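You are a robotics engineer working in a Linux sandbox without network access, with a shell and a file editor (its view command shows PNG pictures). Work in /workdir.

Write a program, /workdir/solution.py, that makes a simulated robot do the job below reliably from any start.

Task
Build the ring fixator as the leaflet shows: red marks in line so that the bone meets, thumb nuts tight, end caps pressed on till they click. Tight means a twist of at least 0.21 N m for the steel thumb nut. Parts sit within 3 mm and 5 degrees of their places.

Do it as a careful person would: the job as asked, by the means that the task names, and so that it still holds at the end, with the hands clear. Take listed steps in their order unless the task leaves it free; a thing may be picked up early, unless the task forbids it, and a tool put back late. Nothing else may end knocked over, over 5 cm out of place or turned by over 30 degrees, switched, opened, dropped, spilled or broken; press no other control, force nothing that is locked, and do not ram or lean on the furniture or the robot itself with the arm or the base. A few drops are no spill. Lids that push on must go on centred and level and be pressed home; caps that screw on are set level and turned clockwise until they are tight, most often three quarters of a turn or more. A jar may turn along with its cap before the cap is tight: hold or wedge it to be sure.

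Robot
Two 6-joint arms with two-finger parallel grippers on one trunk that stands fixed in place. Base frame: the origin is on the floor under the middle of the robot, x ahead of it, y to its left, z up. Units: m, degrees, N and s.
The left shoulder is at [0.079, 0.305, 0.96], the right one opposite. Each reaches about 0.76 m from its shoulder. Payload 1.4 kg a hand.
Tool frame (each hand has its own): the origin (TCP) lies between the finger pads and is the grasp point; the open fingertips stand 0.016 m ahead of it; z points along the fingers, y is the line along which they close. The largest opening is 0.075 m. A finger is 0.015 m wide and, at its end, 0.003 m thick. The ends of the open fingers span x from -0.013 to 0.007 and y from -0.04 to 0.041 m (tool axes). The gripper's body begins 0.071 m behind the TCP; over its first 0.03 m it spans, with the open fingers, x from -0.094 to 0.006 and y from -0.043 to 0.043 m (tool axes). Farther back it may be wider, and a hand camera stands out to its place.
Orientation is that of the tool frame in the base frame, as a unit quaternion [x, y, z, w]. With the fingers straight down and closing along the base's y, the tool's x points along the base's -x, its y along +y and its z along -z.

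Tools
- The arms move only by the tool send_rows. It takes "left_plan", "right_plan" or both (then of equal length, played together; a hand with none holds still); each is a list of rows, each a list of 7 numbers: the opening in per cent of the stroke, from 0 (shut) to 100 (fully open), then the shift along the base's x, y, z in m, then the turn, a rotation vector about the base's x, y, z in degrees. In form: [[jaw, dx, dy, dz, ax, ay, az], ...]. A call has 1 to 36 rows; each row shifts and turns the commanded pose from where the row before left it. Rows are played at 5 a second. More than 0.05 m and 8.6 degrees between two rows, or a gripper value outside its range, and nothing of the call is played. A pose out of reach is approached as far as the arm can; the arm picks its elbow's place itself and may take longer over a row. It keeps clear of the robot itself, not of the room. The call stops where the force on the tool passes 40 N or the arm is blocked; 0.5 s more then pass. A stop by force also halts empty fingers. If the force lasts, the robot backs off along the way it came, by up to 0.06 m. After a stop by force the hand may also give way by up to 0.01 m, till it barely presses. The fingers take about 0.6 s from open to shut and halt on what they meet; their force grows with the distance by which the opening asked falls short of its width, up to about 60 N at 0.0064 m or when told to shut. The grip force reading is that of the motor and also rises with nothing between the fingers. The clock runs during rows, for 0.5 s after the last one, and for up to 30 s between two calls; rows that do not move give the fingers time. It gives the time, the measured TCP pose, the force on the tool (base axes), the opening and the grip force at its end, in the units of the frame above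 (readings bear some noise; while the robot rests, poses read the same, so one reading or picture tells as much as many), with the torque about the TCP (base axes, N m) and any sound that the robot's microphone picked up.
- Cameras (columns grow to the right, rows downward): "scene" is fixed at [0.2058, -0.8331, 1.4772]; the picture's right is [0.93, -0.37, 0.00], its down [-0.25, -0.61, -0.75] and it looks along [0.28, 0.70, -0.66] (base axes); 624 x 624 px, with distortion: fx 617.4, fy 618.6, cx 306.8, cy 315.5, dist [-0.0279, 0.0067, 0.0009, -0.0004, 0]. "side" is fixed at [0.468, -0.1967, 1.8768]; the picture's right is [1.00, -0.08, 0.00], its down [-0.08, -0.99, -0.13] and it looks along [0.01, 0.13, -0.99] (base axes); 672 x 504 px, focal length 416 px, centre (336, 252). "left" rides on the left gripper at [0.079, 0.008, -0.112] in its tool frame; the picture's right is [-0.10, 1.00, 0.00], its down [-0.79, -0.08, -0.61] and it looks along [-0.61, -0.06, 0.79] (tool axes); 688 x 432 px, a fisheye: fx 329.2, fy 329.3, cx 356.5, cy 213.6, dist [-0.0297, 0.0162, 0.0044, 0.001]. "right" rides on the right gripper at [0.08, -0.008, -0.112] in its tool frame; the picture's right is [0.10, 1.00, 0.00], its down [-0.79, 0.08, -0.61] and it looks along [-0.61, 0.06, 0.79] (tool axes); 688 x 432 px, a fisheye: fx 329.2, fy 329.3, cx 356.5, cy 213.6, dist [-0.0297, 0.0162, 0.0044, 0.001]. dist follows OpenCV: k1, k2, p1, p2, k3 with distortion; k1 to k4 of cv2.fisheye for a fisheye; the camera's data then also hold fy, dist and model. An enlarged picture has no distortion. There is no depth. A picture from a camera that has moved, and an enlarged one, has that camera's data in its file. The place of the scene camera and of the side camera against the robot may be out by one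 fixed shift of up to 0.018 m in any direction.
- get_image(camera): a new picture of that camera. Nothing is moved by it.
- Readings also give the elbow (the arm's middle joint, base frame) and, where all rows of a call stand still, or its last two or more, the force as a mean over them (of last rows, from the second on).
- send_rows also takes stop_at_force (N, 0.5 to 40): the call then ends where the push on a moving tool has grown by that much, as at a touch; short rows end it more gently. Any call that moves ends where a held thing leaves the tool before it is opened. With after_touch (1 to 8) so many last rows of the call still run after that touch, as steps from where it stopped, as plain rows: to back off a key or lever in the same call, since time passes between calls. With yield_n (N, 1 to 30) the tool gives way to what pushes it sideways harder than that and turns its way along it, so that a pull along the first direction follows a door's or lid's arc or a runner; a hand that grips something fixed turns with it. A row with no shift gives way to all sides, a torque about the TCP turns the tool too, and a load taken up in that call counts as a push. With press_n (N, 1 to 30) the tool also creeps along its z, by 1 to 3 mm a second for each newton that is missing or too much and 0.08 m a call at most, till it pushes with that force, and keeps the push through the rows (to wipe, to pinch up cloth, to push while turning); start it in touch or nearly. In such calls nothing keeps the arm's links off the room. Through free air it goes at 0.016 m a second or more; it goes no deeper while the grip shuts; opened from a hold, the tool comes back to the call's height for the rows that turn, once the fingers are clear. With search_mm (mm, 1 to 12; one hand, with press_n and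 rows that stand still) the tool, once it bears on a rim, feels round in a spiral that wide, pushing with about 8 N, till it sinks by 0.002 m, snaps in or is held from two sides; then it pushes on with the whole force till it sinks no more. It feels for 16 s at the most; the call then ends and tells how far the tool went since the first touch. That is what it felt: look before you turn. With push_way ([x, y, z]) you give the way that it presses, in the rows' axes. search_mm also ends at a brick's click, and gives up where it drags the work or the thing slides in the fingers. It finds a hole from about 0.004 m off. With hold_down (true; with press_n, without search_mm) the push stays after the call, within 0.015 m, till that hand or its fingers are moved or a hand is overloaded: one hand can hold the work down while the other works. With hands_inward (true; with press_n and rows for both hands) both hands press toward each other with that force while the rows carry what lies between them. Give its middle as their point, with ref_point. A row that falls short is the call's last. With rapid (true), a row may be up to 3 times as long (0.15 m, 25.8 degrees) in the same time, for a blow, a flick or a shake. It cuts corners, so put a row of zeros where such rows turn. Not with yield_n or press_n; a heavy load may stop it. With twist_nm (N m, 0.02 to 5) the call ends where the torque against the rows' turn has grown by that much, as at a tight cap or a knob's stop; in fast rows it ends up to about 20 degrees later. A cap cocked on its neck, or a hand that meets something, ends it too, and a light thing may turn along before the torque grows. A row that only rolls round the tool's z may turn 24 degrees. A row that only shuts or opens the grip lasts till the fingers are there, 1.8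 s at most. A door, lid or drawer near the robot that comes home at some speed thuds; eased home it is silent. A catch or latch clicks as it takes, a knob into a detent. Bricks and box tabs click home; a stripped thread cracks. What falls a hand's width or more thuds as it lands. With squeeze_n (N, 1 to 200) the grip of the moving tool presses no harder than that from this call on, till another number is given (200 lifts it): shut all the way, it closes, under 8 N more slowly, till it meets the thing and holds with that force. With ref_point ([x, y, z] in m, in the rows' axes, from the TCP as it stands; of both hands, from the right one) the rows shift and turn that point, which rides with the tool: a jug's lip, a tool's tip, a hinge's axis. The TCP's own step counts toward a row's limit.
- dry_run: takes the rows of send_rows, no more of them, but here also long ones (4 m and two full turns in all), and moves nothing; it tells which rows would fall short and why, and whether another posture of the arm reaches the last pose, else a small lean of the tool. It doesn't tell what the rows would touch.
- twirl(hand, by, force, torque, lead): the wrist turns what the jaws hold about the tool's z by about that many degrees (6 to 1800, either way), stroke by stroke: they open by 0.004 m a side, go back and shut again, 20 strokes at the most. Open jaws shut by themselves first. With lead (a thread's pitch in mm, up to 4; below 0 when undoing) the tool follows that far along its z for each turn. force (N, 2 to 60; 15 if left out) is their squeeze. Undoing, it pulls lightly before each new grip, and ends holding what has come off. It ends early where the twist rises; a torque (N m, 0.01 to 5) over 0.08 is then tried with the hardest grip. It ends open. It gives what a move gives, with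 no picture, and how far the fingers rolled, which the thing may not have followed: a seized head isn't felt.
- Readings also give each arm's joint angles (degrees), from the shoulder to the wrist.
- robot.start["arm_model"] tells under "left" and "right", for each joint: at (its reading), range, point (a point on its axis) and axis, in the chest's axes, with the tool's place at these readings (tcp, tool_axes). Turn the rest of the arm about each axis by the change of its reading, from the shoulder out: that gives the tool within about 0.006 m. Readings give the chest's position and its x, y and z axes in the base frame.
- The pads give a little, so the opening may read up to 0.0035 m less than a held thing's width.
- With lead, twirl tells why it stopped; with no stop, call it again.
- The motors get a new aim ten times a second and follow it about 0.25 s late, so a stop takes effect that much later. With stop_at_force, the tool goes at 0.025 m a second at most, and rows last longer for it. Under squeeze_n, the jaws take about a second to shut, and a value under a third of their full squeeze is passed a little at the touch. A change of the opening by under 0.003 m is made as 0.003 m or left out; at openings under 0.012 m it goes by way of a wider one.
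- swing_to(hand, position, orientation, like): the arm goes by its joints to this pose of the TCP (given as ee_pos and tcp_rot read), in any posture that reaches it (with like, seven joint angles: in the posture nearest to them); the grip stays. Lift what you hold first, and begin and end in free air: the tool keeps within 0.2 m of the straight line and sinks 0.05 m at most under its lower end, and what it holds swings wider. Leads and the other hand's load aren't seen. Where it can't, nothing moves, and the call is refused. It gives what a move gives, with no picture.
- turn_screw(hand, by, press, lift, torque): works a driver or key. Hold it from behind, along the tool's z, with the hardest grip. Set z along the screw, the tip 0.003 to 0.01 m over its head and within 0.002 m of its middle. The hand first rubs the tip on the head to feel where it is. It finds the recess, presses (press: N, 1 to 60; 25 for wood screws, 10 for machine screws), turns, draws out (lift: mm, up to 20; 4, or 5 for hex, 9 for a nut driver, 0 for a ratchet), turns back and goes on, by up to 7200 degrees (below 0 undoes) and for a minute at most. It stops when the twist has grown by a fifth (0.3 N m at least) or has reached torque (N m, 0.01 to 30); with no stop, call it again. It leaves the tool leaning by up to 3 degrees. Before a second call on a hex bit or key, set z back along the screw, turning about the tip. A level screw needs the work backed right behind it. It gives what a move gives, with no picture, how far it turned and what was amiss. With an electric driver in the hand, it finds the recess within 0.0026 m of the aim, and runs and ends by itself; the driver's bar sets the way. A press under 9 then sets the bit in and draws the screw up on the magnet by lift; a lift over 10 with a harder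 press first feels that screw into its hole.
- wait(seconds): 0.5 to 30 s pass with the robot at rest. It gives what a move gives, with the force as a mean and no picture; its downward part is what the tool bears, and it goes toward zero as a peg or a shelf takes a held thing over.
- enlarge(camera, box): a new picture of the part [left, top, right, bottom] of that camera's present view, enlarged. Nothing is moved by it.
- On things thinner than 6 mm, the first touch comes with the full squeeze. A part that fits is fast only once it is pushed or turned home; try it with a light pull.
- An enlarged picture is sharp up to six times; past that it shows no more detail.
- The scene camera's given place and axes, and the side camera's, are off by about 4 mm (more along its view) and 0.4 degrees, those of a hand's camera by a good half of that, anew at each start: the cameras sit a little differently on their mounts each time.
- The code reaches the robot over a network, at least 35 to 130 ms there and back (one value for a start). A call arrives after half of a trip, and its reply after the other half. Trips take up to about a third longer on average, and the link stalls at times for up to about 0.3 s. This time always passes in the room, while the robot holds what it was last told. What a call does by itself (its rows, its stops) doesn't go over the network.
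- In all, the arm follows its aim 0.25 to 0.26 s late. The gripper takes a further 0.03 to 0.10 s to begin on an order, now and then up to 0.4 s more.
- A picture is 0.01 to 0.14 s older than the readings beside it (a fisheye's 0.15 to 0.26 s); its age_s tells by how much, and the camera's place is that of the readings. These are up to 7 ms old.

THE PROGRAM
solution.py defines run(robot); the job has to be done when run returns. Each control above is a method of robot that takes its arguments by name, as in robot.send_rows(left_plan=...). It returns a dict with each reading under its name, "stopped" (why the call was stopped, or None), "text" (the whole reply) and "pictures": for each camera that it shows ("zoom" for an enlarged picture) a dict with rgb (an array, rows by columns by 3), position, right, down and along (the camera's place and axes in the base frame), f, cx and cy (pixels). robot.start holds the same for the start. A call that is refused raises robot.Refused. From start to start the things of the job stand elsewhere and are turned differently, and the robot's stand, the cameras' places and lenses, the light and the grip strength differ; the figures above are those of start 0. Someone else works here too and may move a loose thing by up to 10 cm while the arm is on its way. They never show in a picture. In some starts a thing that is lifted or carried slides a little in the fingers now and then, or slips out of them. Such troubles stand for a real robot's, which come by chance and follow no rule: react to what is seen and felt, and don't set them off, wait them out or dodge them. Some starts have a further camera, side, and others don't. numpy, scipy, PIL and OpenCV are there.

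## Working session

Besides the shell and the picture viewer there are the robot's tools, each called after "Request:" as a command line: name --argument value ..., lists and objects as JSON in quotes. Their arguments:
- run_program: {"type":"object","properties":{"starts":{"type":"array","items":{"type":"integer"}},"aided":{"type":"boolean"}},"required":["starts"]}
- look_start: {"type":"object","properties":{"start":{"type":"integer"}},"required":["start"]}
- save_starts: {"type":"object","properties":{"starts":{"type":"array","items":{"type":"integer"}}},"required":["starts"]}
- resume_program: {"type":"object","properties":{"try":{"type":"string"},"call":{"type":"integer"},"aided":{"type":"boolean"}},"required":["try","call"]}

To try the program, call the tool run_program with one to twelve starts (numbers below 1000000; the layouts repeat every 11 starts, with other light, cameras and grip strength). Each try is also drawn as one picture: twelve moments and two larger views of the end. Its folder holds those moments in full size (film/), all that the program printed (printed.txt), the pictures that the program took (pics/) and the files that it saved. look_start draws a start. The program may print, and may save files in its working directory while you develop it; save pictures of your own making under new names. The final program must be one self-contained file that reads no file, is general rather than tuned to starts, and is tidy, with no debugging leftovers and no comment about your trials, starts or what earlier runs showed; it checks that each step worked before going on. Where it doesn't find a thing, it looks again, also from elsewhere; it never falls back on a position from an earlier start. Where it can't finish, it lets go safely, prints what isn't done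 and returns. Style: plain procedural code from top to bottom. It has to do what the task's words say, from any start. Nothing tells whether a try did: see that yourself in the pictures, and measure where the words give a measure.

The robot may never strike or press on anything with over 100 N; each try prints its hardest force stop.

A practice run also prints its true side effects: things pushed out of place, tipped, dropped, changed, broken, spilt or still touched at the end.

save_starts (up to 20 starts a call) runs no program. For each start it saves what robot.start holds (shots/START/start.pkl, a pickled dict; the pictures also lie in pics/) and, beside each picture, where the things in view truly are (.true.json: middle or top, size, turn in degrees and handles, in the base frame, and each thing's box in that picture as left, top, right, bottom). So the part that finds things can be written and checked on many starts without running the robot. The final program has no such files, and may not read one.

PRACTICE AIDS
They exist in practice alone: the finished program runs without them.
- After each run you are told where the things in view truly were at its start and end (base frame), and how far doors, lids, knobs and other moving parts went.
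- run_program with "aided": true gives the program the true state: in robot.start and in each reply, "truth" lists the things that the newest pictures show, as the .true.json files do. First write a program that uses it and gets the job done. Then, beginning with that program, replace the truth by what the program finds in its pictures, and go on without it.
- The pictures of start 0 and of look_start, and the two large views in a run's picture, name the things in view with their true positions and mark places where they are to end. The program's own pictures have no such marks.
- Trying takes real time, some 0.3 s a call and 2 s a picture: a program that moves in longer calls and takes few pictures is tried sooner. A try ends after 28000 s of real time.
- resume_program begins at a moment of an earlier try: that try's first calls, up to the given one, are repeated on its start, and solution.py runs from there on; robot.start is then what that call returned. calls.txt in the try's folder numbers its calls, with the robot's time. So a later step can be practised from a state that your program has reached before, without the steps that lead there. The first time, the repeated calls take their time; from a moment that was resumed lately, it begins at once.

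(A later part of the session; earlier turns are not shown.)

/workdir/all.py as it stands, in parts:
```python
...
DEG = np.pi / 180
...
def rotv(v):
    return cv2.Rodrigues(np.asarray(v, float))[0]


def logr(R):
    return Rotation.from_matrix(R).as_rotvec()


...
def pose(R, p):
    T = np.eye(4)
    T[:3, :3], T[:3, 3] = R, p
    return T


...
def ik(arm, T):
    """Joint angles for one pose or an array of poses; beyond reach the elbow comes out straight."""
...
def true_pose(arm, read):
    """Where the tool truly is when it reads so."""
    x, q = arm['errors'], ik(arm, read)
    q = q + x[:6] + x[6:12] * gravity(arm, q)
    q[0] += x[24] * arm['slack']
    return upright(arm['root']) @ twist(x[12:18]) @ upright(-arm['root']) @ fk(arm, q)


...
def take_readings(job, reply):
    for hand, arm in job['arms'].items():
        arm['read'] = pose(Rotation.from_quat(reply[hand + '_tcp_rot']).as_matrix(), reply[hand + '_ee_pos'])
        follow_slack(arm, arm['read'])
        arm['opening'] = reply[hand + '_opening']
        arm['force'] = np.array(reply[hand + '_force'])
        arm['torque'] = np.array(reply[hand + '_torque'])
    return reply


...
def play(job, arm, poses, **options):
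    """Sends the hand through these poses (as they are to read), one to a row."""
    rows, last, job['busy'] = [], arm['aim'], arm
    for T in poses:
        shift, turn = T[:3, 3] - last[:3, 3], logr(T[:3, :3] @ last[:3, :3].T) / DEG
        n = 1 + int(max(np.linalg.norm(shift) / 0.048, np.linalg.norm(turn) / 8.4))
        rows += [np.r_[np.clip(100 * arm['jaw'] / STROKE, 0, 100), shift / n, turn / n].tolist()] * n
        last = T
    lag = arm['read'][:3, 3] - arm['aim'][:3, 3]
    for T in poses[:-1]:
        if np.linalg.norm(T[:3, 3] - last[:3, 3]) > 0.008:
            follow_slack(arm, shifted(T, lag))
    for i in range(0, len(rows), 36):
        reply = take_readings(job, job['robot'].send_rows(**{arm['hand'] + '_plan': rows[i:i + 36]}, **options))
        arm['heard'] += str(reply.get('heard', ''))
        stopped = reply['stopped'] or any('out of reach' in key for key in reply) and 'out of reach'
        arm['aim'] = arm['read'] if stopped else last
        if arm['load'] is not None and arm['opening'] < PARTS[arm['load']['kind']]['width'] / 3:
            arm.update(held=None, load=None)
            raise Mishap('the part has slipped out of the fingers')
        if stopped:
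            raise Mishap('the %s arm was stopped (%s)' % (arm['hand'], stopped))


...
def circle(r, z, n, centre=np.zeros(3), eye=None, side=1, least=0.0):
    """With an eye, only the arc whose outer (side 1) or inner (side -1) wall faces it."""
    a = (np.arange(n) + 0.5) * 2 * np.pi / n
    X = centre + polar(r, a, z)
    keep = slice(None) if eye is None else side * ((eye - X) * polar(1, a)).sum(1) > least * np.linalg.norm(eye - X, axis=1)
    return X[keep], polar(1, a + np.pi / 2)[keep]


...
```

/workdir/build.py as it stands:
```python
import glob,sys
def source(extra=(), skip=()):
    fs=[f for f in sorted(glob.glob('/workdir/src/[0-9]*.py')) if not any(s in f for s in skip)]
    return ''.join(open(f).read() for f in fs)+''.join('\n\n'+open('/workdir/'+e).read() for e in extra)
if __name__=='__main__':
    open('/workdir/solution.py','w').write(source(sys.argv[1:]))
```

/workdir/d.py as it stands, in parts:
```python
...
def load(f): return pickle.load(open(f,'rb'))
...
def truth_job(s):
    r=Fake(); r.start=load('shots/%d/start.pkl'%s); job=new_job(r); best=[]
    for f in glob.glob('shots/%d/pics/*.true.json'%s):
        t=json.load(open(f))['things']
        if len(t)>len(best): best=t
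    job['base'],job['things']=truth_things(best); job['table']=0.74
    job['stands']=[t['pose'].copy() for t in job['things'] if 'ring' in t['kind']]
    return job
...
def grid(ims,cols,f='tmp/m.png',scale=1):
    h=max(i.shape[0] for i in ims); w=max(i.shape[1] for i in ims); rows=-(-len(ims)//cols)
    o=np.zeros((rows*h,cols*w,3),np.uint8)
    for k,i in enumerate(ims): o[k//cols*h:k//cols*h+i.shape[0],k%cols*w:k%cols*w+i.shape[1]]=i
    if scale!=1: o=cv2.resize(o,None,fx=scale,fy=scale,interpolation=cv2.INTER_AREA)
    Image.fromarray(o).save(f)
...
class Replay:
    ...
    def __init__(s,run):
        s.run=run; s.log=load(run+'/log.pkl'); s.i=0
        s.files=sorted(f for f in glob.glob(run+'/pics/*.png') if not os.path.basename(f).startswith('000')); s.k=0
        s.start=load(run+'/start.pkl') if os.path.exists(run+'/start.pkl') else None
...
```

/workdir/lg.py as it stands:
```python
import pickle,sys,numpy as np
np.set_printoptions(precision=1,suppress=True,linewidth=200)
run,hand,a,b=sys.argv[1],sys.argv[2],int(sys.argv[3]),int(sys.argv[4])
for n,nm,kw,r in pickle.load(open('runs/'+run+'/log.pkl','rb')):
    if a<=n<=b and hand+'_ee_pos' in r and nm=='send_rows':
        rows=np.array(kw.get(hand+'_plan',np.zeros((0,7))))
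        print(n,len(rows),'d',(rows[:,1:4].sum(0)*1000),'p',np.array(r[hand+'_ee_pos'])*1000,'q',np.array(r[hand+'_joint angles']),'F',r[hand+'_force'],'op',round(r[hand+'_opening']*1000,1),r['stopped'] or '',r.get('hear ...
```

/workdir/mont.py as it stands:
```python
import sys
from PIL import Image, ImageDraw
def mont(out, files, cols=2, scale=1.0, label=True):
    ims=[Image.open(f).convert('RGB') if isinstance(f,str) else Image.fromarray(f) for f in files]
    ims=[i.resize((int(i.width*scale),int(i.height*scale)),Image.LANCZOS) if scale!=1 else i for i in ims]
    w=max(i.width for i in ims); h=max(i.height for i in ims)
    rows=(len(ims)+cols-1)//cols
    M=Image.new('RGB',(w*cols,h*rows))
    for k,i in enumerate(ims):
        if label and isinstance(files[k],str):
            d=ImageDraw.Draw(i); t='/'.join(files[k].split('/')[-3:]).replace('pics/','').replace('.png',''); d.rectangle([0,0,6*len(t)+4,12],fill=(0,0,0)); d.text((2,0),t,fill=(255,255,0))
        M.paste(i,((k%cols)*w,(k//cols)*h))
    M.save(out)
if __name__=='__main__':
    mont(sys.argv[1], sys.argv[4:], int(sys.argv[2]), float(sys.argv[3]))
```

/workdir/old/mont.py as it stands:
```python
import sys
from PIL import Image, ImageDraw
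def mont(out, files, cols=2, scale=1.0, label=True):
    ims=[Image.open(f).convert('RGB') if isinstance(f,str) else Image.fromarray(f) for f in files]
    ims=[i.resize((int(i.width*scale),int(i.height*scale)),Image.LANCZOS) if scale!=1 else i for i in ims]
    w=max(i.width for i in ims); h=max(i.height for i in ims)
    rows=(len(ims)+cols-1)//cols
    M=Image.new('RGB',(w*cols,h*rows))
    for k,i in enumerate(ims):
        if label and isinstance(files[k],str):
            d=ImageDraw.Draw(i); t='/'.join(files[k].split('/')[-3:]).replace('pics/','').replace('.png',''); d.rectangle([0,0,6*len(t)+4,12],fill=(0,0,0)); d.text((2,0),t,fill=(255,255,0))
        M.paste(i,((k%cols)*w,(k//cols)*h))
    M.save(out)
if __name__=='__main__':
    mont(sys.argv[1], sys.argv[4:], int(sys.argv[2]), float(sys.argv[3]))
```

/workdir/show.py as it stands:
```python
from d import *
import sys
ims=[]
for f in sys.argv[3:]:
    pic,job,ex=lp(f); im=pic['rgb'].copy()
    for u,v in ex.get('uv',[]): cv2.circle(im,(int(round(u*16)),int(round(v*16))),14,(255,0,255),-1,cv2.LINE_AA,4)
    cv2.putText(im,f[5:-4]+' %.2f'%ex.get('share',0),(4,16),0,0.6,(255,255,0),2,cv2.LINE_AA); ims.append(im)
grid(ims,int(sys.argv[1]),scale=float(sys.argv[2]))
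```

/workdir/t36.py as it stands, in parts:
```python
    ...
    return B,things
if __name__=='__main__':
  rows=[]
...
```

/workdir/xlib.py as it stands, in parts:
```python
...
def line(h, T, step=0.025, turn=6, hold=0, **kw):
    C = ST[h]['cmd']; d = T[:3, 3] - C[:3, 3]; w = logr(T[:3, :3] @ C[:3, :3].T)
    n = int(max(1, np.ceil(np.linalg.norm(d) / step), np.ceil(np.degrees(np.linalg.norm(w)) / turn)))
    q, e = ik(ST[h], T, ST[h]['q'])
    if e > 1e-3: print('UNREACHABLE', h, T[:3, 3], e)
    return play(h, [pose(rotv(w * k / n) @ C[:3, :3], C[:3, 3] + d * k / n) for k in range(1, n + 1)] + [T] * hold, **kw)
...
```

```bash
cd /workdir && python3 lg.py 028_start58 left 198 215 | cut -c1-150; echo; python3 lg.py 028_start56 left 1095 1106 | cut -c1-150; echo;  python3 lg.py 028_start65 left 626 639 | cut -c1-150; echo; python3 lg.py 028_start63 right 1064 1074 | cut -c1-150; python3 show.py 3 0.6 runs/028_start58/p_0204_locate.pkl runs/028_start58/p_0215_locate.pkl runs/028_start62/p_0193_locate.pkl  runs/028_start56/p_1100_locate.pkl runs/028_start65/p_0631_locate.pkl runs/028_start56/p_0155_locate.pkl
```

```text
198 16 d [  31.3  331.1 -115.4] p [527.5 386.9 851.7] q [-20.8  39.3   0.   86.4  39.6  46.  -76.5] F [-2.0, -1.0, -0.1] op 36.0  
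200 9 d [ -1.5   0.2 -41.4] p [532.6 387.6 818.3] q [-20.9  43.    0.   88.7  32.8  45.2 -76.9] F [-0.2, -0.5, 2.8] op 30.0  
201 7 d [ -9.9  -2.6 -11.4] p [532.1 386.4 817.9] q [-20.9  42.4   0.   90.1  31.   44.9 -76.2] F [0.5, 1.2, 5.3] op 30.0  
202 7 d [-4.9  0.3 -7.2] p [531.  386.9 817.2] q [-20.9  42.5   0.   90.1  31.5  45.  -77.2] F [-0.2, 0.8, 6.7] op 30.0  
203 6 d [-2.  -0.  -4.4] p [532.4 386.6 816.7] q [-20.9  42.6   0.   90.1  30.7  44.8 -76.2] F [1.5, 1.2, 8.2] op 29.9  
205 19 d [-60.1 -11.4 159.3] p [451.3 370.9 944.6] q [-9.3 33.8  0.  68.  72.9 91.2 -4. ] F [0.0, 0.5, 0.3] op 30.0  
207 10 d [ -0.7 -67.8  -5.3] p [450.3 302.2 940.5] q [  1.1  24.4   0.   82.8  63.4 103.8  45.2] F [0.6, -0.3, 0.3] op 30.0  
209 12 d [ -52.8   40.3 -106.7] p [399.  341.1 834.6] q [  8.   18.1   0.  124.1  25.7 134.6  67.8] F [-0.4, -1.3, 0.4] op 36.0  
211 9 d [ -0.6  -0.8 -39.6] p [402.2 345.9 815.9] q [  8.6  21.8   0.  126.1  18.9 138.1  67.3] F [-3.9, -1.9, 11.8] op 29.7  
212 7 d [ 8.2 -6.2 -3.1] p [404.5 346.7 815.1] q [  7.8  21.5   0.  126.3  18.1 136.5  67.5] F [-6.3, -2.3, 15.6] op 29.5  
213 7 d [ 5.7 -2.   1.6] p [405.5 346.2 815.1] q [  7.8  21.6   0.  126.1  18.1 136.6  67.8] F [-6.9, -1.9, 14.7] op 29.5  
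214 7 d [ 1.  -0.5  0.5] p [405.9 346.1 815.2] q [  7.7  21.6   0.  125.9  18.3 136.5  67.9] F [-7.9, -2.8, 14.2] op 29.5  

1096 10 d [ -2.8   1.7 -47.6] p [340.4  23.7 768.9] q [ 37.7  30.2   0.  123.7  -1.3  64.7 -36.4] F [0.4, 0.6, -0.3] op 41.8  
1097 7 d [-1.3  0.8 -0.4] p [340.9  24.5 768.6] q [ 37.5  30.2   0.  123.7  -1.1  64.7 -36.4] F [0.5, 0.3, 0.8] op 41.8  
1098 7 d [-1.2  0.5 -0.3] p [338.2  25.1 768.1] q [ 37.6  30.3   0.  123.7  -0.6  64.4 -36.4] F [0.4, -0.2, 0.6] op 41.8  
1099 7 d [ 0.3  0.3 -0.1] p [339.2  25.8 768.1] q [ 37.5  30.3   0.  123.5  -0.2  64.6 -36.6] F [0.2, -0.5, 0.6] op 41.8  
1101 7 d [ 2.2 -0.   1. ] p [341.8  25.8 768.3] q [ 37.2  30.5   0.  123.    0.1  64.5 -36.8] F [-0.6, 0.1, -0.6] op 41.8  
1102 7 d [-0.6  0.4 -0.7] p [340.2  25.5 768.7] q [ 37.4  30.2   0.  123.7  -0.7  64.5 -36.4] F [-1.3, 0.4, 0.3] op 41.8  
1103 7 d [ 0.7 -0.7  0.7] p [341.7  25.2 769.4] q [ 37.3  30.2   0.  123.5  -0.7  64.5 -36.5] F [0.1, -0.2, 0.2] op 41.8  
1104 7 d [0.  0.2 0. ] p [341.1  25.6 768.3] q [ 37.3  30.3   0.  123.8  -1.2  64.5 -36.5] F [0.0, 1.2, 0.1] op 41.8  
1105 1 d [0. 0. 0.] p [341.4  25.5 768.4] q [ 37.3  30.4   0.  123.6  -0.9  64.4 -36.6] F [-0.3, 0.2, 0.0] op 0.0  
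1106 2 d [ 0.2 -5.4  9.3] p [339.1  21.3 773.9] q [ 38.1  29.3   0.  123.9  -0.8  64.7 -36.6] F [-0.2, 0.8, -0.5] op 0.0  

627 9 d [ -0.4  -1.4 -36.9] p [ 534.7 -193.2  780.6] q [46.1 78.2  0.  36.4 14.7 88.3 -7.1] F [1.8, -2.6, -1.5] op 42.2  
628 7 d [-1.1 -2.1  1.1] p [ 533.8 -194.4  780.3] q [46.3 78.4  0.  36.  15.  88.3 -7.1] F [-1.8, 0.2, 0.9] op 42.2  
629 7 d [ 0.3 -1.9  1.4] p [ 534.  -196.9  781.5] q [46.4 78.1  0.  36.8 13.6 88.6 -6.7] F [1.7, -0.6, 0.4] op 42.2  
630 7 d [-1.8  2.2 -2.4] p [ 532.3 -196.1  781. ] q [46.5 78.4  0.  36.  15.  88.7 -6.7] F [3.1, -2.3, -0.7] op 42.2  
632 7 d [-0.5 -2.7  1.2] p [ 532.8 -197.6  782.2] q [46.6 78.3  0.  36.  14.5 88.7 -6.6] F [0.7, -0.7, 0.6] op 42.2  
633 7 d [-1.1 -0.5 -0.3] p [ 531.  -197.3  780.7] q [46.7 78.2  0.  36.5 14.5 88.7 -6.6] F [-3.0, 2.9, 1.8] op 42.2  
634 7 d [-0.1 -0.2  0.1] p [ 531.3 -197.9  780.7] q [46.7 78.5  0.  35.8 14.8 88.7 -6.5] F [-1.1, 1.3, 0.2] op 42.2  
635 7 d [ 0.1 -0.2  0.2] p [ 531.  -197.6  780.6] q [46.7 78.3  0.  36.3 14.4 88.7 -6.5] F [1.6, -0.9, -0.9] op 42.2  
636 1 d [0. 0. 0.] p [ 530.9 -197.8  780.4] q [46.7 78.2  0.  36.6 14.2 89.  -6.3] F [4.1, -2.5, -0.6] op 0.0  
637 2 d [ 5.3 -5.8 11.2] p [ 535.3 -203.6  789.4] q [46.9 78.4  0.  35.5 13.2 89.2 -6.2] F [2.3, -1.8, -1.0] op 0.0  
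638 4 d [0. 0. 0.] p [ 535.4 -203.6  789.7] q [46.8 78.5  0.  35.  13.6 89.2 -6.2] F [0.6, 0.3, 0.3] op 13.9  
639 12 d [ -8.8  11.4 152.1] p [ 526.9 -194.9  928. ] q [46.9 72.2  0.  16.2 38.5 89.2 -6.3] F [-0.6, 1.3, 0.8] op 13.9  

1064 4 d [ 1.1  0.1 25.9] p [ 477.8 -346.6  788.2] q [  6.5  36.1   0.  111.1  14.1 136.5  64.1] F [0.3, -0.2, -0.6] op 12.7  
1065 24 d [ 27.4 493.1 155.4] p [506.6 146.7 951.9] q [44.8 50.5  0.  50.5 28.9 89.3  0.6] F [-1.0, -0.3, 0.5] op 12.7  
1067 6 d [  0.4   2.  -10.6] p [507.4 148.4 937.9] q [44.9 52.4  0.  49.6 29.  89.3  0.2] F [0.7, -0.3, 0.7] op 12.7  
1068 8 d [-1.8  1.2  6.1] p [506.2 150.4 940.5] q [45.2 52.1  0.  49.8 28.9 89.7  0.2] F [1.1, 0.2, 0.3] op 12.7  
1069 8 d [1.3 1.8 4.3] p [506.9 151.7 943.3] q [45.2 51.7  0.  50.3 28.  89.6  0.4] F [0.4, 0.7, 0.6] op 12.7  
1071 7 d [-0.5 -0.7 -0.5] p [506.2 151.2 943.5] q [45.2 51.4  0.  50.9 27.7 89.6  0.4] F [0.4, 0.6, 0.0] op 12.7  
1072 7 d [-0.5 -0.8 -0.8] p [505.9 150.4 946.1] q [45.2 51.2  0.  50.6 28.2 89.6  0.4] F [1.4, 2.3, 0.1] op 12.7  
1073 7 d [0.  0.1 0. ] p [505.9 150.7 946.6] q [45.2 51.3  0.  50.2 28.4 89.6  0.4] F [0.2, 0.3, 0.4] op 12.7  
```

View /workdir/tmp/m.png

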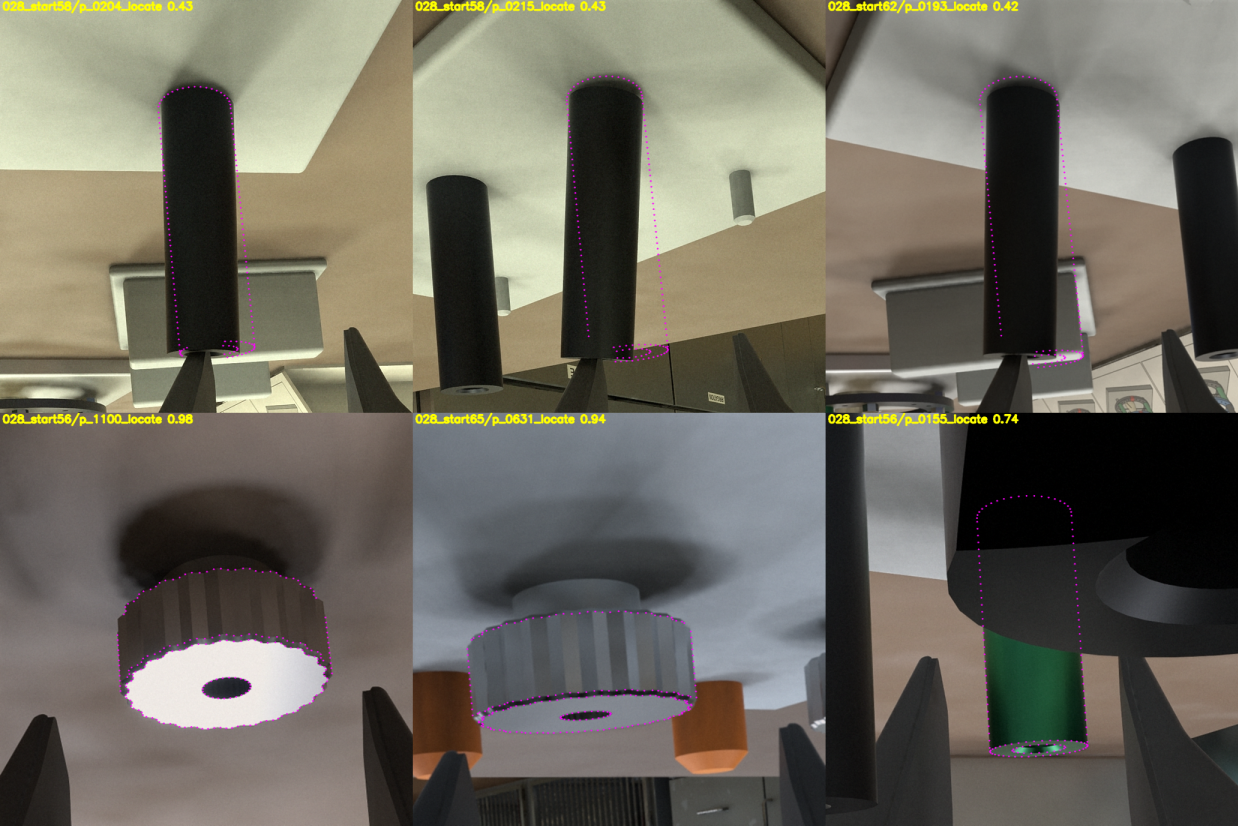

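```bash
cd /workdir && cat > t48.py <<'E'
from d import *
import sys
def resid(run):
    log=load(run+'/log.pkl'); st=load(run+'/start.pkl'); out={}
    for hand in ('left','right'):
        P=lambda r: pose(Rotation.from_quat(r[hand+'_tcp_rot']).as_matrix(), r[hand+'_ee_pos'])
        aim=P(st); rows_=[]
        for n,nm,kw,r in log:
            if nm=='send_rows' and hand+'_plan' in kw:
                for row in kw[hand+'_plan']: aim=pose(rotv(np.array(row[4:])*DEG)@aim[:3,:3],aim[:3,3]+row[1:4])
                if r['stopped'] or any('out of reach' in k for k in r): aim=P(r)
                rows_.append(np.r_[n,(P(r)[:3,3]-aim[:3,3])*1000,logr(P(r)[:3,:3]@aim[:3,:3].T)/DEG,np.linalg.norm(r[hand+'_force']),len(kw[hand+'_plan'])])
        out[hand]=np.array(rows_)
    return out
if __name__=='__main__':
    ims=[]
    for s in sys.argv[1:]:
        R=resid('runs/'+s)
        for hand in R:
            im=np.full((200,760,3),255,np.uint8); a=R[hand]
            for v in (-20,-10,0,10,20): cv2.line(im,(0,100-4*v),(760,100-4*v),(200,200,200) if v else (0,0,0))
            for n in range(0,1520,100): cv2.line(im,(n//2,0),(n//2,200),(225,225,225))
            for row in a[a[:,7]<3.5]:
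                for k,c in enumerate(((255,0,0),(0,160,0),(0,0,255))): cv2.circle(im,(int(row[0]/2),int(100-4*row[1+k])),1,c,-1)
            cv2.putText(im,s+' '+hand,(4,14),0,0.5,(0,0,0)); ims.append(im)
    grid(ims,2)
E
python3 t48.py 028_start55 028_start56 028_start58 028_start60 028_start63 028_start65
```

```text
(no output)
```

View /workdir/tmp/m.png

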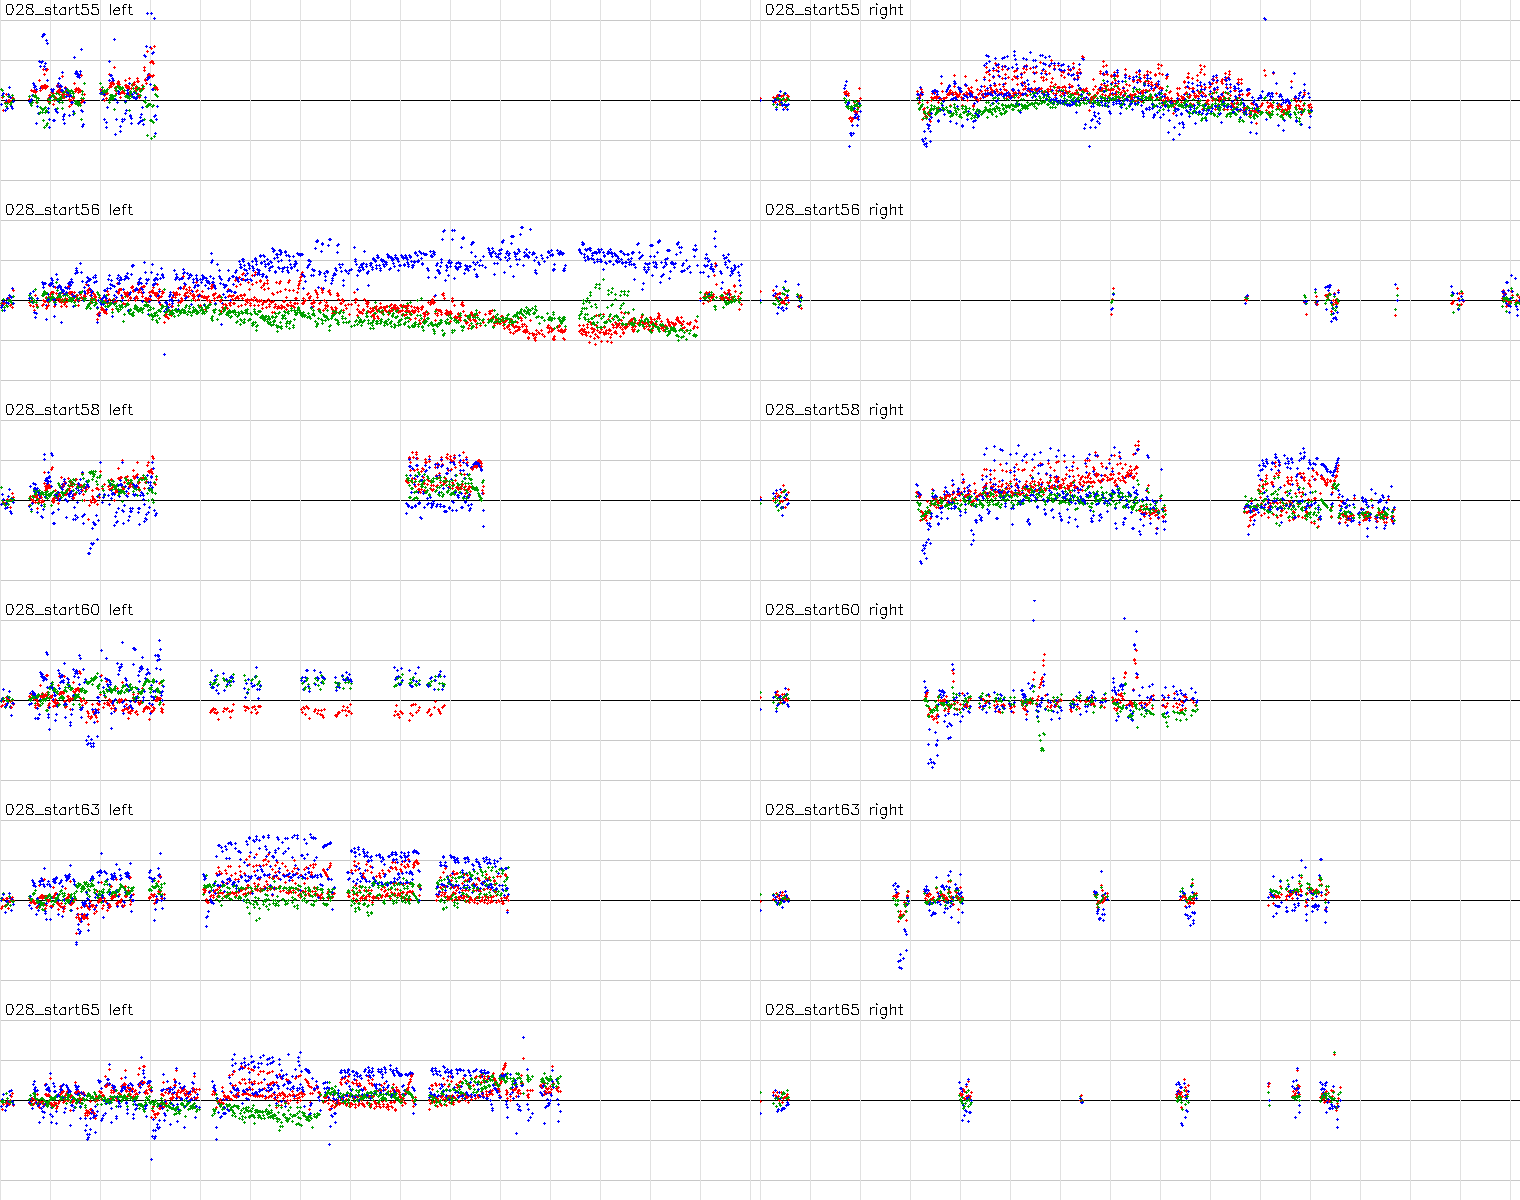

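```bash
cd /workdir && sed -n 300,302p runs/028_start56/calls.txt | cut -c1-400; python3 - <<'E'
from d import *
log=load('runs/028_start56/log.pkl')
print(log[300][3]['text'][:900])
def resid(run,hand,f):
    log=load(run+'/log.pkl'); st=load(run+'/start.pkl')
    P=lambda r: np.array(r[hand+'_ee_pos']); aim=P(st); out=[]
    for n,nm,kw,r in log:
        if nm=='send_rows' and hand+'_plan' in kw:
            aim=aim+f(np.array(kw[hand+'_plan'])[:,1:4]).sum(0)
            if r['stopped'] or any('out of reach' in k for k in r): break
            if np.linalg.norm(r[hand+'_force'])<1.5: out.append((P(r)-aim)*1000)
    out=np.array(out); k=len(out)//8
    return np.array([np.median(out[i*k:(i+1)*k],0) for i in range(8)]).T.round(1)
for name,f in (('none',lambda x:x),('1e-4',lambda x:x.round(4)),('1e-3',lambda x:x.round(3)),('1e-5',lambda x:x.round(5))):
    print(name); print(resid('runs/028_start56','left',f))
E
```

```text
300 514.9 s send_rows
301 516.9 s send_rows
302 517.0 s enlarge
clock: 516.9
left_ee_pos: [0.4005, 0.1534, 0.9708]
left_tcp_rot: [0.483, 0.82, -0.182, 0.248]
left_force: [0.1, 0.0, -0.6]
left_torque: [0.0, 0.0, -0.03]
left_opening: 0.0141
left_grip_force: 57.9
left_joint angles: [15.4, 6.7, 0.0, 102.4, 46.7, 62.8, -39.7]
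left_elbow: [0.109, 0.287, 1.2221]
right_ee_pos: [0.1458, -0.5736, 1.0015]
right_tcp_rot: [0.566, 0.817, -0.06, 0.091]
right_force: [-0.9, -0.4, -0.5]
right_torque: [0.02, 0.04, 0.01]
right_opening: 0.0751
right_grip_force: 0.0
right_joint angles: [-72.7, 1.4, 0.0, 97.4, 68.7, 89.0, -3.1]
right_elbow: [0.0679, -0.325, 1.2239]
left joints allow a turn about the tool's z of: [80.0, -160.0]
chest position: [0.0001, 0.0001, 0.9599]
chest axes: [[1.0, 0.0, 0.0], [0.0, 1.0, 0.0], [0.0, 0.0, 1.0]]
none
[[ 0.2  0.9  0.8 -0.5 -2.2 -4.5 -7.9 -6. ]
 [ 0.3 -2.  -3.  -4.1 -5.2 -5.1 -4.4 -6.4]
 [ 2.7  4.2  4.3  8.   8.7  9.3 11.1  9.4]]
1e-4
[[-0.1  0.1  0.5  0.1 -0.1 -0.6  0.1  0.3]
 [ 0.6  0.2  0.2  0.3  0.8  0.6  0.5  0.1]
 [ 1.1  1.2  0.9  1.7  0.7 -0.   0.6  0.9]]
1e-3
[[  -3.6  -12.3  -26.9  -31.3  -37.9  -50.8  -66.8  -73.2]
 [  -6.3  -19.3  -47.1 -127.  -169.  -192.9 -209.7 -225. ]
 [  10.6    8.2    7.2   -2.   -28.1  -32.4  -23.5  -25.9]]
1e-5
[[ 0.2  0.9  0.7 -0.5 -2.3 -4.6 -8.1 -6.2]
 [ 0.4 -1.9 -3.  -4.2 -5.4 -5.4 -4.6 -6.3]
 [ 2.6  4.   4.1  7.8  8.7  9.2 11.   9. ]]
```

```bash
cd /workdir && python3 - <<'E'
from d import *
def resid(run,hand,f):
    log=load(run+'/log.pkl'); st=load(run+'/start.pkl')
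    P=lambda r: Rotation.from_quat(r[hand+'_tcp_rot']).as_matrix(); aim=P(st); out=[]
    for n,nm,kw,r in log:
        if nm=='send_rows' and hand+'_plan' in kw:
            for row in f(np.array(kw[hand+'_plan'])[:,4:]): aim=rotv(row*DEG)@aim
            if r['stopped'] or any('out of reach' in k for k in r): break
            if np.linalg.norm(r[hand+'_force'])<1.5: out.append(logr(P(r)@aim.T)/DEG)
    out=np.array(out); k=len(out)//8
    return np.array([np.median(out[i*k:(i+1)*k],0) for i in range(8)]).T.round(2)
for name,f in (('none',lambda x:x),('1e-1',lambda x:x.round(1)),('1e-2',lambda x:x.round(2))):
    print(name); print(resid('runs/028_start56','left',f))
for s,hand,calls in ((63,'right',(1067,1068,1069,1073)),(65,'left',(627,630,635))):
    log=load('runs/028_start%d/log.pkl'%s); n,job=load('runs/028_start%d/ck_end_cap0.pkl'%s); arm=job['arms'][hand]
    print(s,(arm['errors'][:6]/DEG).round(2),(arm['errors'][6:12]/DEG).round(2),arm['errors'][12:15].round(4),(arm['errors'][15:18]/DEG).round(2))
    for c in calls:
        r=log[c-1][3]; T=pose(Rotation.from_quat(r[hand+'_tcp_rot']).as_matrix(), r[hand+'_ee_pos']); print(c,(ik(arm,T)/DEG).round(1),r[hand+'_joint angles'],(ik(arm,true_pose(arm,T))/DEG).round(1))
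E
```

```text
none
[[-0.06 -0.08 -0.28 -0.08  0.29 -0.21  0.25 -0.29]
 [-0.16 -0.34 -0.36 -0.21 -0.13 -0.11 -0.18 -0.36]
 [ 0.01 -0.02  0.04  0.29  0.13  0.   -0.05 -0.06]]
1e-1
[[-0.06  0.21 -0.62 -1.02  1.02  5.51  1.68  8.99]
 [-0.15  0.79  0.65  0.48  1.28 -0.75  3.75 -0.38]
 [-0.33 -0.73 -0.97 -0.66 -0.18  0.73  0.63 -0.89]]
1e-2
[[ 0.01  0.04 -0.03 -0.22  0.08  0.03  0.01 -0.07]
 [-0.1  -0.07 -0.02 -0.06 -0.05  0.23  0.01 -0.07]
 [ 0.02 -0.03  0.02  0.16  0.08  0.02  0.06  0.05]]
63 [-0.34  0.33 -0.72 -1.18  0.27 -0.61] [-0.    0.02  0.06  0.18  0.42  0.26] [-0.0023 -0.0013 -0.0011] [-0.25 -0.25 -0.04]
1067 [44.8 52.5 49.3 29.3 -0.7  0.2] [44.9, 52.4, 0.0, 49.6, 29.0, 89.3, 0.2] [44.5 52.1 50.9 27.3 -0.1 -0.6]
1068 [45.1 52.4 49.  29.4 -0.4  0.2] [45.2, 52.1, 0.0, 49.8, 28.9, 89.7, 0.2] [44.8 52.  50.6 27.4  0.3 -0.6]
1069 [45.1 51.9 49.7 28.4 -0.5  0.3] [45.2, 51.7, 0.0, 50.3, 28.0, 89.6, 0.4] [44.8 51.5 51.3 26.3  0.1 -0.5]
1073 [45.1 51.3 50.2 28.4 -0.4  0.4] [45.2, 51.3, 0.0, 50.2, 28.4, 89.6, 0.4] [44.8 50.9 51.7 26.4  0.2 -0.4]
65 [ 0.   -0.15 -0.04 -1.85 -0.06 -5.88] [-0.    0.02  0.1   0.18  0.44  0.28] [0. 0. 0.] [ 0.14 -0.25  0.  ]
627 [-46.1  78.1  36.4  14.8   1.8   7.1] [46.1, 78.2, 0.0, 36.4, 14.7, 88.3, -7.1] [-46.1  78.2  36.9  13.1   1.6   1.5]
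630 [-46.5  78.3  35.9  15.1   1.4   6.7] [46.5, 78.4, 0.0, 36.0, 15.0, 88.7, -6.7] [-46.5  78.4  36.4  13.4   1.2   1. ]
635 [-46.7  78.2  36.3  14.6   1.3   6.6] [46.7, 78.3, 0.0, 36.3, 14.4, 88.7, -6.5] [-46.7  78.3  36.9  12.9   1.1   0.9]
```

```bash
cd /workdir && python3 - <<'E'
from d import *
import re
for s,hand,c in ((56,'left',1400),(65,'left',639)):
    run='runs/028_start%d'%s; log=load(run+'/log.pkl'); st=load(run+'/start.pkl')
    P=lambda r: np.array(r[hand+'_ee_pos']); aim=P(st); out=[]
    for n,nm,kw,r in log:
        if nm=='send_rows' and hand+'_plan' in kw:
            rows=np.array(kw[hand+'_plan'])[:,1:4].round(4)
            if n==c:
                key=[k for k in r if 'out of reach' in k][0]; row=int(re.search(r'row (\d+)',r[key]).group(1))
                print(s,len(rows),'rows',r[key],'| clock',r['clock']-log[n-2][3]['clock'],r['stopped'])
                A=[aim+rows[:k].sum(0) for k in (row-1,row,len(rows))]; print(' asked(row-1,row,all)-measured',[(1000*(a-P(r))).round(1) for a in A]); aim=P(r); continue
            aim=aim+rows.sum(0)
            if n>c and np.linalg.norm(r[hand+'_force'])<1.5: out.append((P(r)-aim)*1000)
    print(' after',np.median(out,0))
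n,job=load('runs/028_start60/ck_collar0.pkl')
for arm in job['arms'].values(): x=arm['errors']; print((x[:6]/DEG).round(2),(x[6:12]/DEG).round(2),x[12:15].round(4),(x[15:18]/DEG).round(2))
E
```

```text
56 36 rows row 32 (row 32: the arm can't take that pose from this posture; short by 0.012 m and 1.0 degrees) | clock 7.0 None
 asked(row-1,row,all)-measured [array([19.9, 11. , 10.4]), array([-8.1, -8.8,  7.2]), array([  -8.9,  -16.6, -126.1])]
 after [0.9  0.8  9.15]
65 12 rows row 11 (row 11: the arm is stretched; short by 0.007 m and 0.0 degrees) | clock 3.0 None
 asked(row-1,row,all)-measured [array([ 1.2, -0.1, -7. ]), array([0.4, 0.9, 6.8]), array([ 0. ,  1.4, 13.7])]
 after [0.3 1.4 1.7]
[ 0.   -0.   -0.01  1.6   3.5  -0.96] [-0.    0.03  0.08  0.2   0.41  0.28] [0. 0. 0.] [ 0.36 -0.43  0.  ]
[-1.2   0.03 -0.36 -0.02 -0.44  3.02] [-0.    0.03  0.09  0.19  0.39  0.28] [-0.0172 -0.0058  0.0025] [-0.33 -0.23 -0.14]
```

```bash
cd /workdir && python3 - <<'E'
import re,glob,numpy as np
for f in sorted(glob.glob('runs/028_*/trace.txt')):
    on=False
    for l in open(f):
        if ' swing ' in l and not on: on=True; T=[]; sw=re.sub(' +',' ',l.split('swing')[1].strip())
        if on and 'twists' in l: T.append(eval(l.split('twists')[1]))
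        if on and 'last twists' in l:
            a=np.concatenate(T); k=np.argmax(a>0.11); free=np.concatenate(T[:max(1,len(T)*2//3)])
            print(f[14:16],sw,'strokes',len(T),'steps',len(a),'free %.3f sd %.3f'%(np.median(free),free.std()),a[-7:]); on=False
E
python3 - <<'E'
import pickle
for n,nm,kw,r in pickle.load(open('/workdir/runs/028_start58/log.pkl','rb')):
    if 751<=n<=759 and nm=='send_rows': print(n,len(kw.get('right_plan',[])),r['right_torque'],r['right_force'],r['right_opening'],r['right_grip_force'],r['right_joint angles'])
E
```

```text
55 right [ 40. 46. -22.] strokes 33 steps 67 free 0.040 sd 0.028 [0.03 0.03 0.06 0.09 0.36 0.27 0.29]
55 right [ 35. 91. -31.] strokes 19 steps 57 free 0.035 sd 0.027 [0.07 0.08 0.07 0.09 0.47 0.44 0.37]
55 right [ 40. 91. -52.] strokes 16 steps 66 free 0.040 sd 0.020 [0.05 0.27 0.1  0.17 0.27 0.3  0.4 ]
56 left [ 35. 61. -85.] strokes 16 steps 70 free 0.050 sd 0.018 [0.1  0.05 0.15 0.22 0.29 0.29 0.38]
56 left [ 15. 91. -103.] strokes 12 steps 63 free 0.040 sd 0.023 [0.31 0.15 0.06 0.14 0.29 0.41 0.47]
56 left [ 15. 67. -112.] strokes 13 steps 51 free 0.050 sd 0.025 [0.07 0.04 0.04 0.04 0.52 0.41 0.46]
58 right [40. 46. 8.] strokes 62 steps 66 free 0.040 sd 0.025 [0.17 0.23 0.22 0.65 0.34 0.47 0.4 ]
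58 left [ 45. 40. -100.] strokes 16 steps 81 free 0.050 sd 0.024 [0.16 0.25 0.2  0.24 0.29 0.3  0.32]
58 right [ 50. 100. -40.] strokes 17 steps 92 free 0.045 sd 0.026 [0.21 0.13 0.11 0.28 0.22 0.37 0.39]
61 left [ 35. 58. -67.] strokes 18 steps 60 free 0.050 sd 0.027 [0.09 0.14 0.15 0.12 0.24 0.29 0.39]
61 left [ 35. 79. -76.] strokes 15 steps 65 free 0.030 sd 0.026 [0.18 0.13 0.15 0.22 0.23 0.27 0.4 ]
61 left [ 35. 61. -91.] strokes 15 steps 64 free 0.030 sd 0.033 [0.1  0.12 0.19 0.19 0.24 0.33 0.35]
62 right [ 35. 82. -25.] strokes 21 steps 67 free 0.040 sd 0.021 [0.22 0.16 0.18 0.24 0.25 0.32 0.33]
62 left [ 50. 34. -109.] strokes 16 steps 70 free 0.045 sd 0.023 [0.15 0.15 0.21 0.19 0.32 0.3  0.33]
62 right [ 35. 103. -49.] strokes 15 steps 61 free 0.030 sd 0.025 [-0.01  0.05  0.06  0.25  0.28  0.32  0.35]
63 left [ 40. 19. -46.] strokes 35 steps 79 free 0.050 sd 0.022 [0.29 0.3  0.29 0.23 0.27 0.3  0.42]
63 left [ 40. 52. -88.] strokes 16 steps 71 free 0.035 sd 0.023 [0.17 0.17 0.28 0.25 0.31 0.27 0.32]
63 left [ 35. 31. -88.] strokes 19 steps 57 free 0.035 sd 0.022 [0.06 0.03 0.03 0.19 0.45 0.31 0.21]
65 left [ 35. 34. -55.] strokes 25 steps 57 free 0.045 sd 0.021 [0.14 0.2  0.22 0.25 0.3  0.27 0.33]
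65 left [ 35. 67. -79.] strokes 16 steps 82 free 0.050 sd 0.021 [0.14 0.16 0.06 0.14 0.26 0.3  0.41]
65 left [ 35. 49. -88.] strokes 17 steps 83 free 0.040 sd 0.026 [0.07 0.23 0.17 0.24 0.21 0.34 0.39]
751 5 [0.06, 0.03, 0.43] [1.7, -0.2, 2.9] 0.0259 52.6 [33.1, 55.7, 0.0, 45.8, 37.4, 106.7, 18.0]
752 3 [0.0, -0.03, 0.03] [-0.6, -0.9, -0.5] 0.0419 0.1 [33.1, 56.9, 0.0, 44.6, 40.0, 106.9, 19.5]
753 6 [0.01, -0.01, -0.01] [-0.6, -0.8, -0.5] 0.0419 0.1 [28.2, 54.5, 0.0, 48.2, 35.4, 79.9, -13.8]
754 1 [-0.01, 0.0, -0.09] [-1.1, 0.1, 0.0] 0.026 52.9 [28.1, 54.5, 0.0, 48.1, 35.4, 80.4, -13.9]
755 4 [-0.06, -0.03, 0.17] [1.7, 1.2, 1.9] 0.0259 53.1 [28.5, 54.0, 0.0, 49.4, 34.1, 81.7, -11.9]
756 4 [-0.06, -0.04, 0.23] [1.4, 0.4, 2.2] 0.0259 52.8 [29.0, 53.5, 0.0, 50.4, 33.0, 84.3, -8.8]
757 4 [-0.1, -0.1, 0.22] [0.0, 0.3, 1.2] 0.0259 53.4 [29.6, 53.2, 0.0, 51.2, 32.1, 87.6, -5.2]
758 4 [0.03, -0.05, 0.0] [-0.9, 0.4, 0.1] 0.0 37.7 [30.1, 52.9, 0.0, 51.3, 28.8, 91.1, 0.0]
759 1 [0.01, -0.03, 0.01] [2.6, 1.9, -0.5] 0.0 38.1 [30.6, 52.4, 0.0, 52.3, 28.5, 91.4, 0.3]
```

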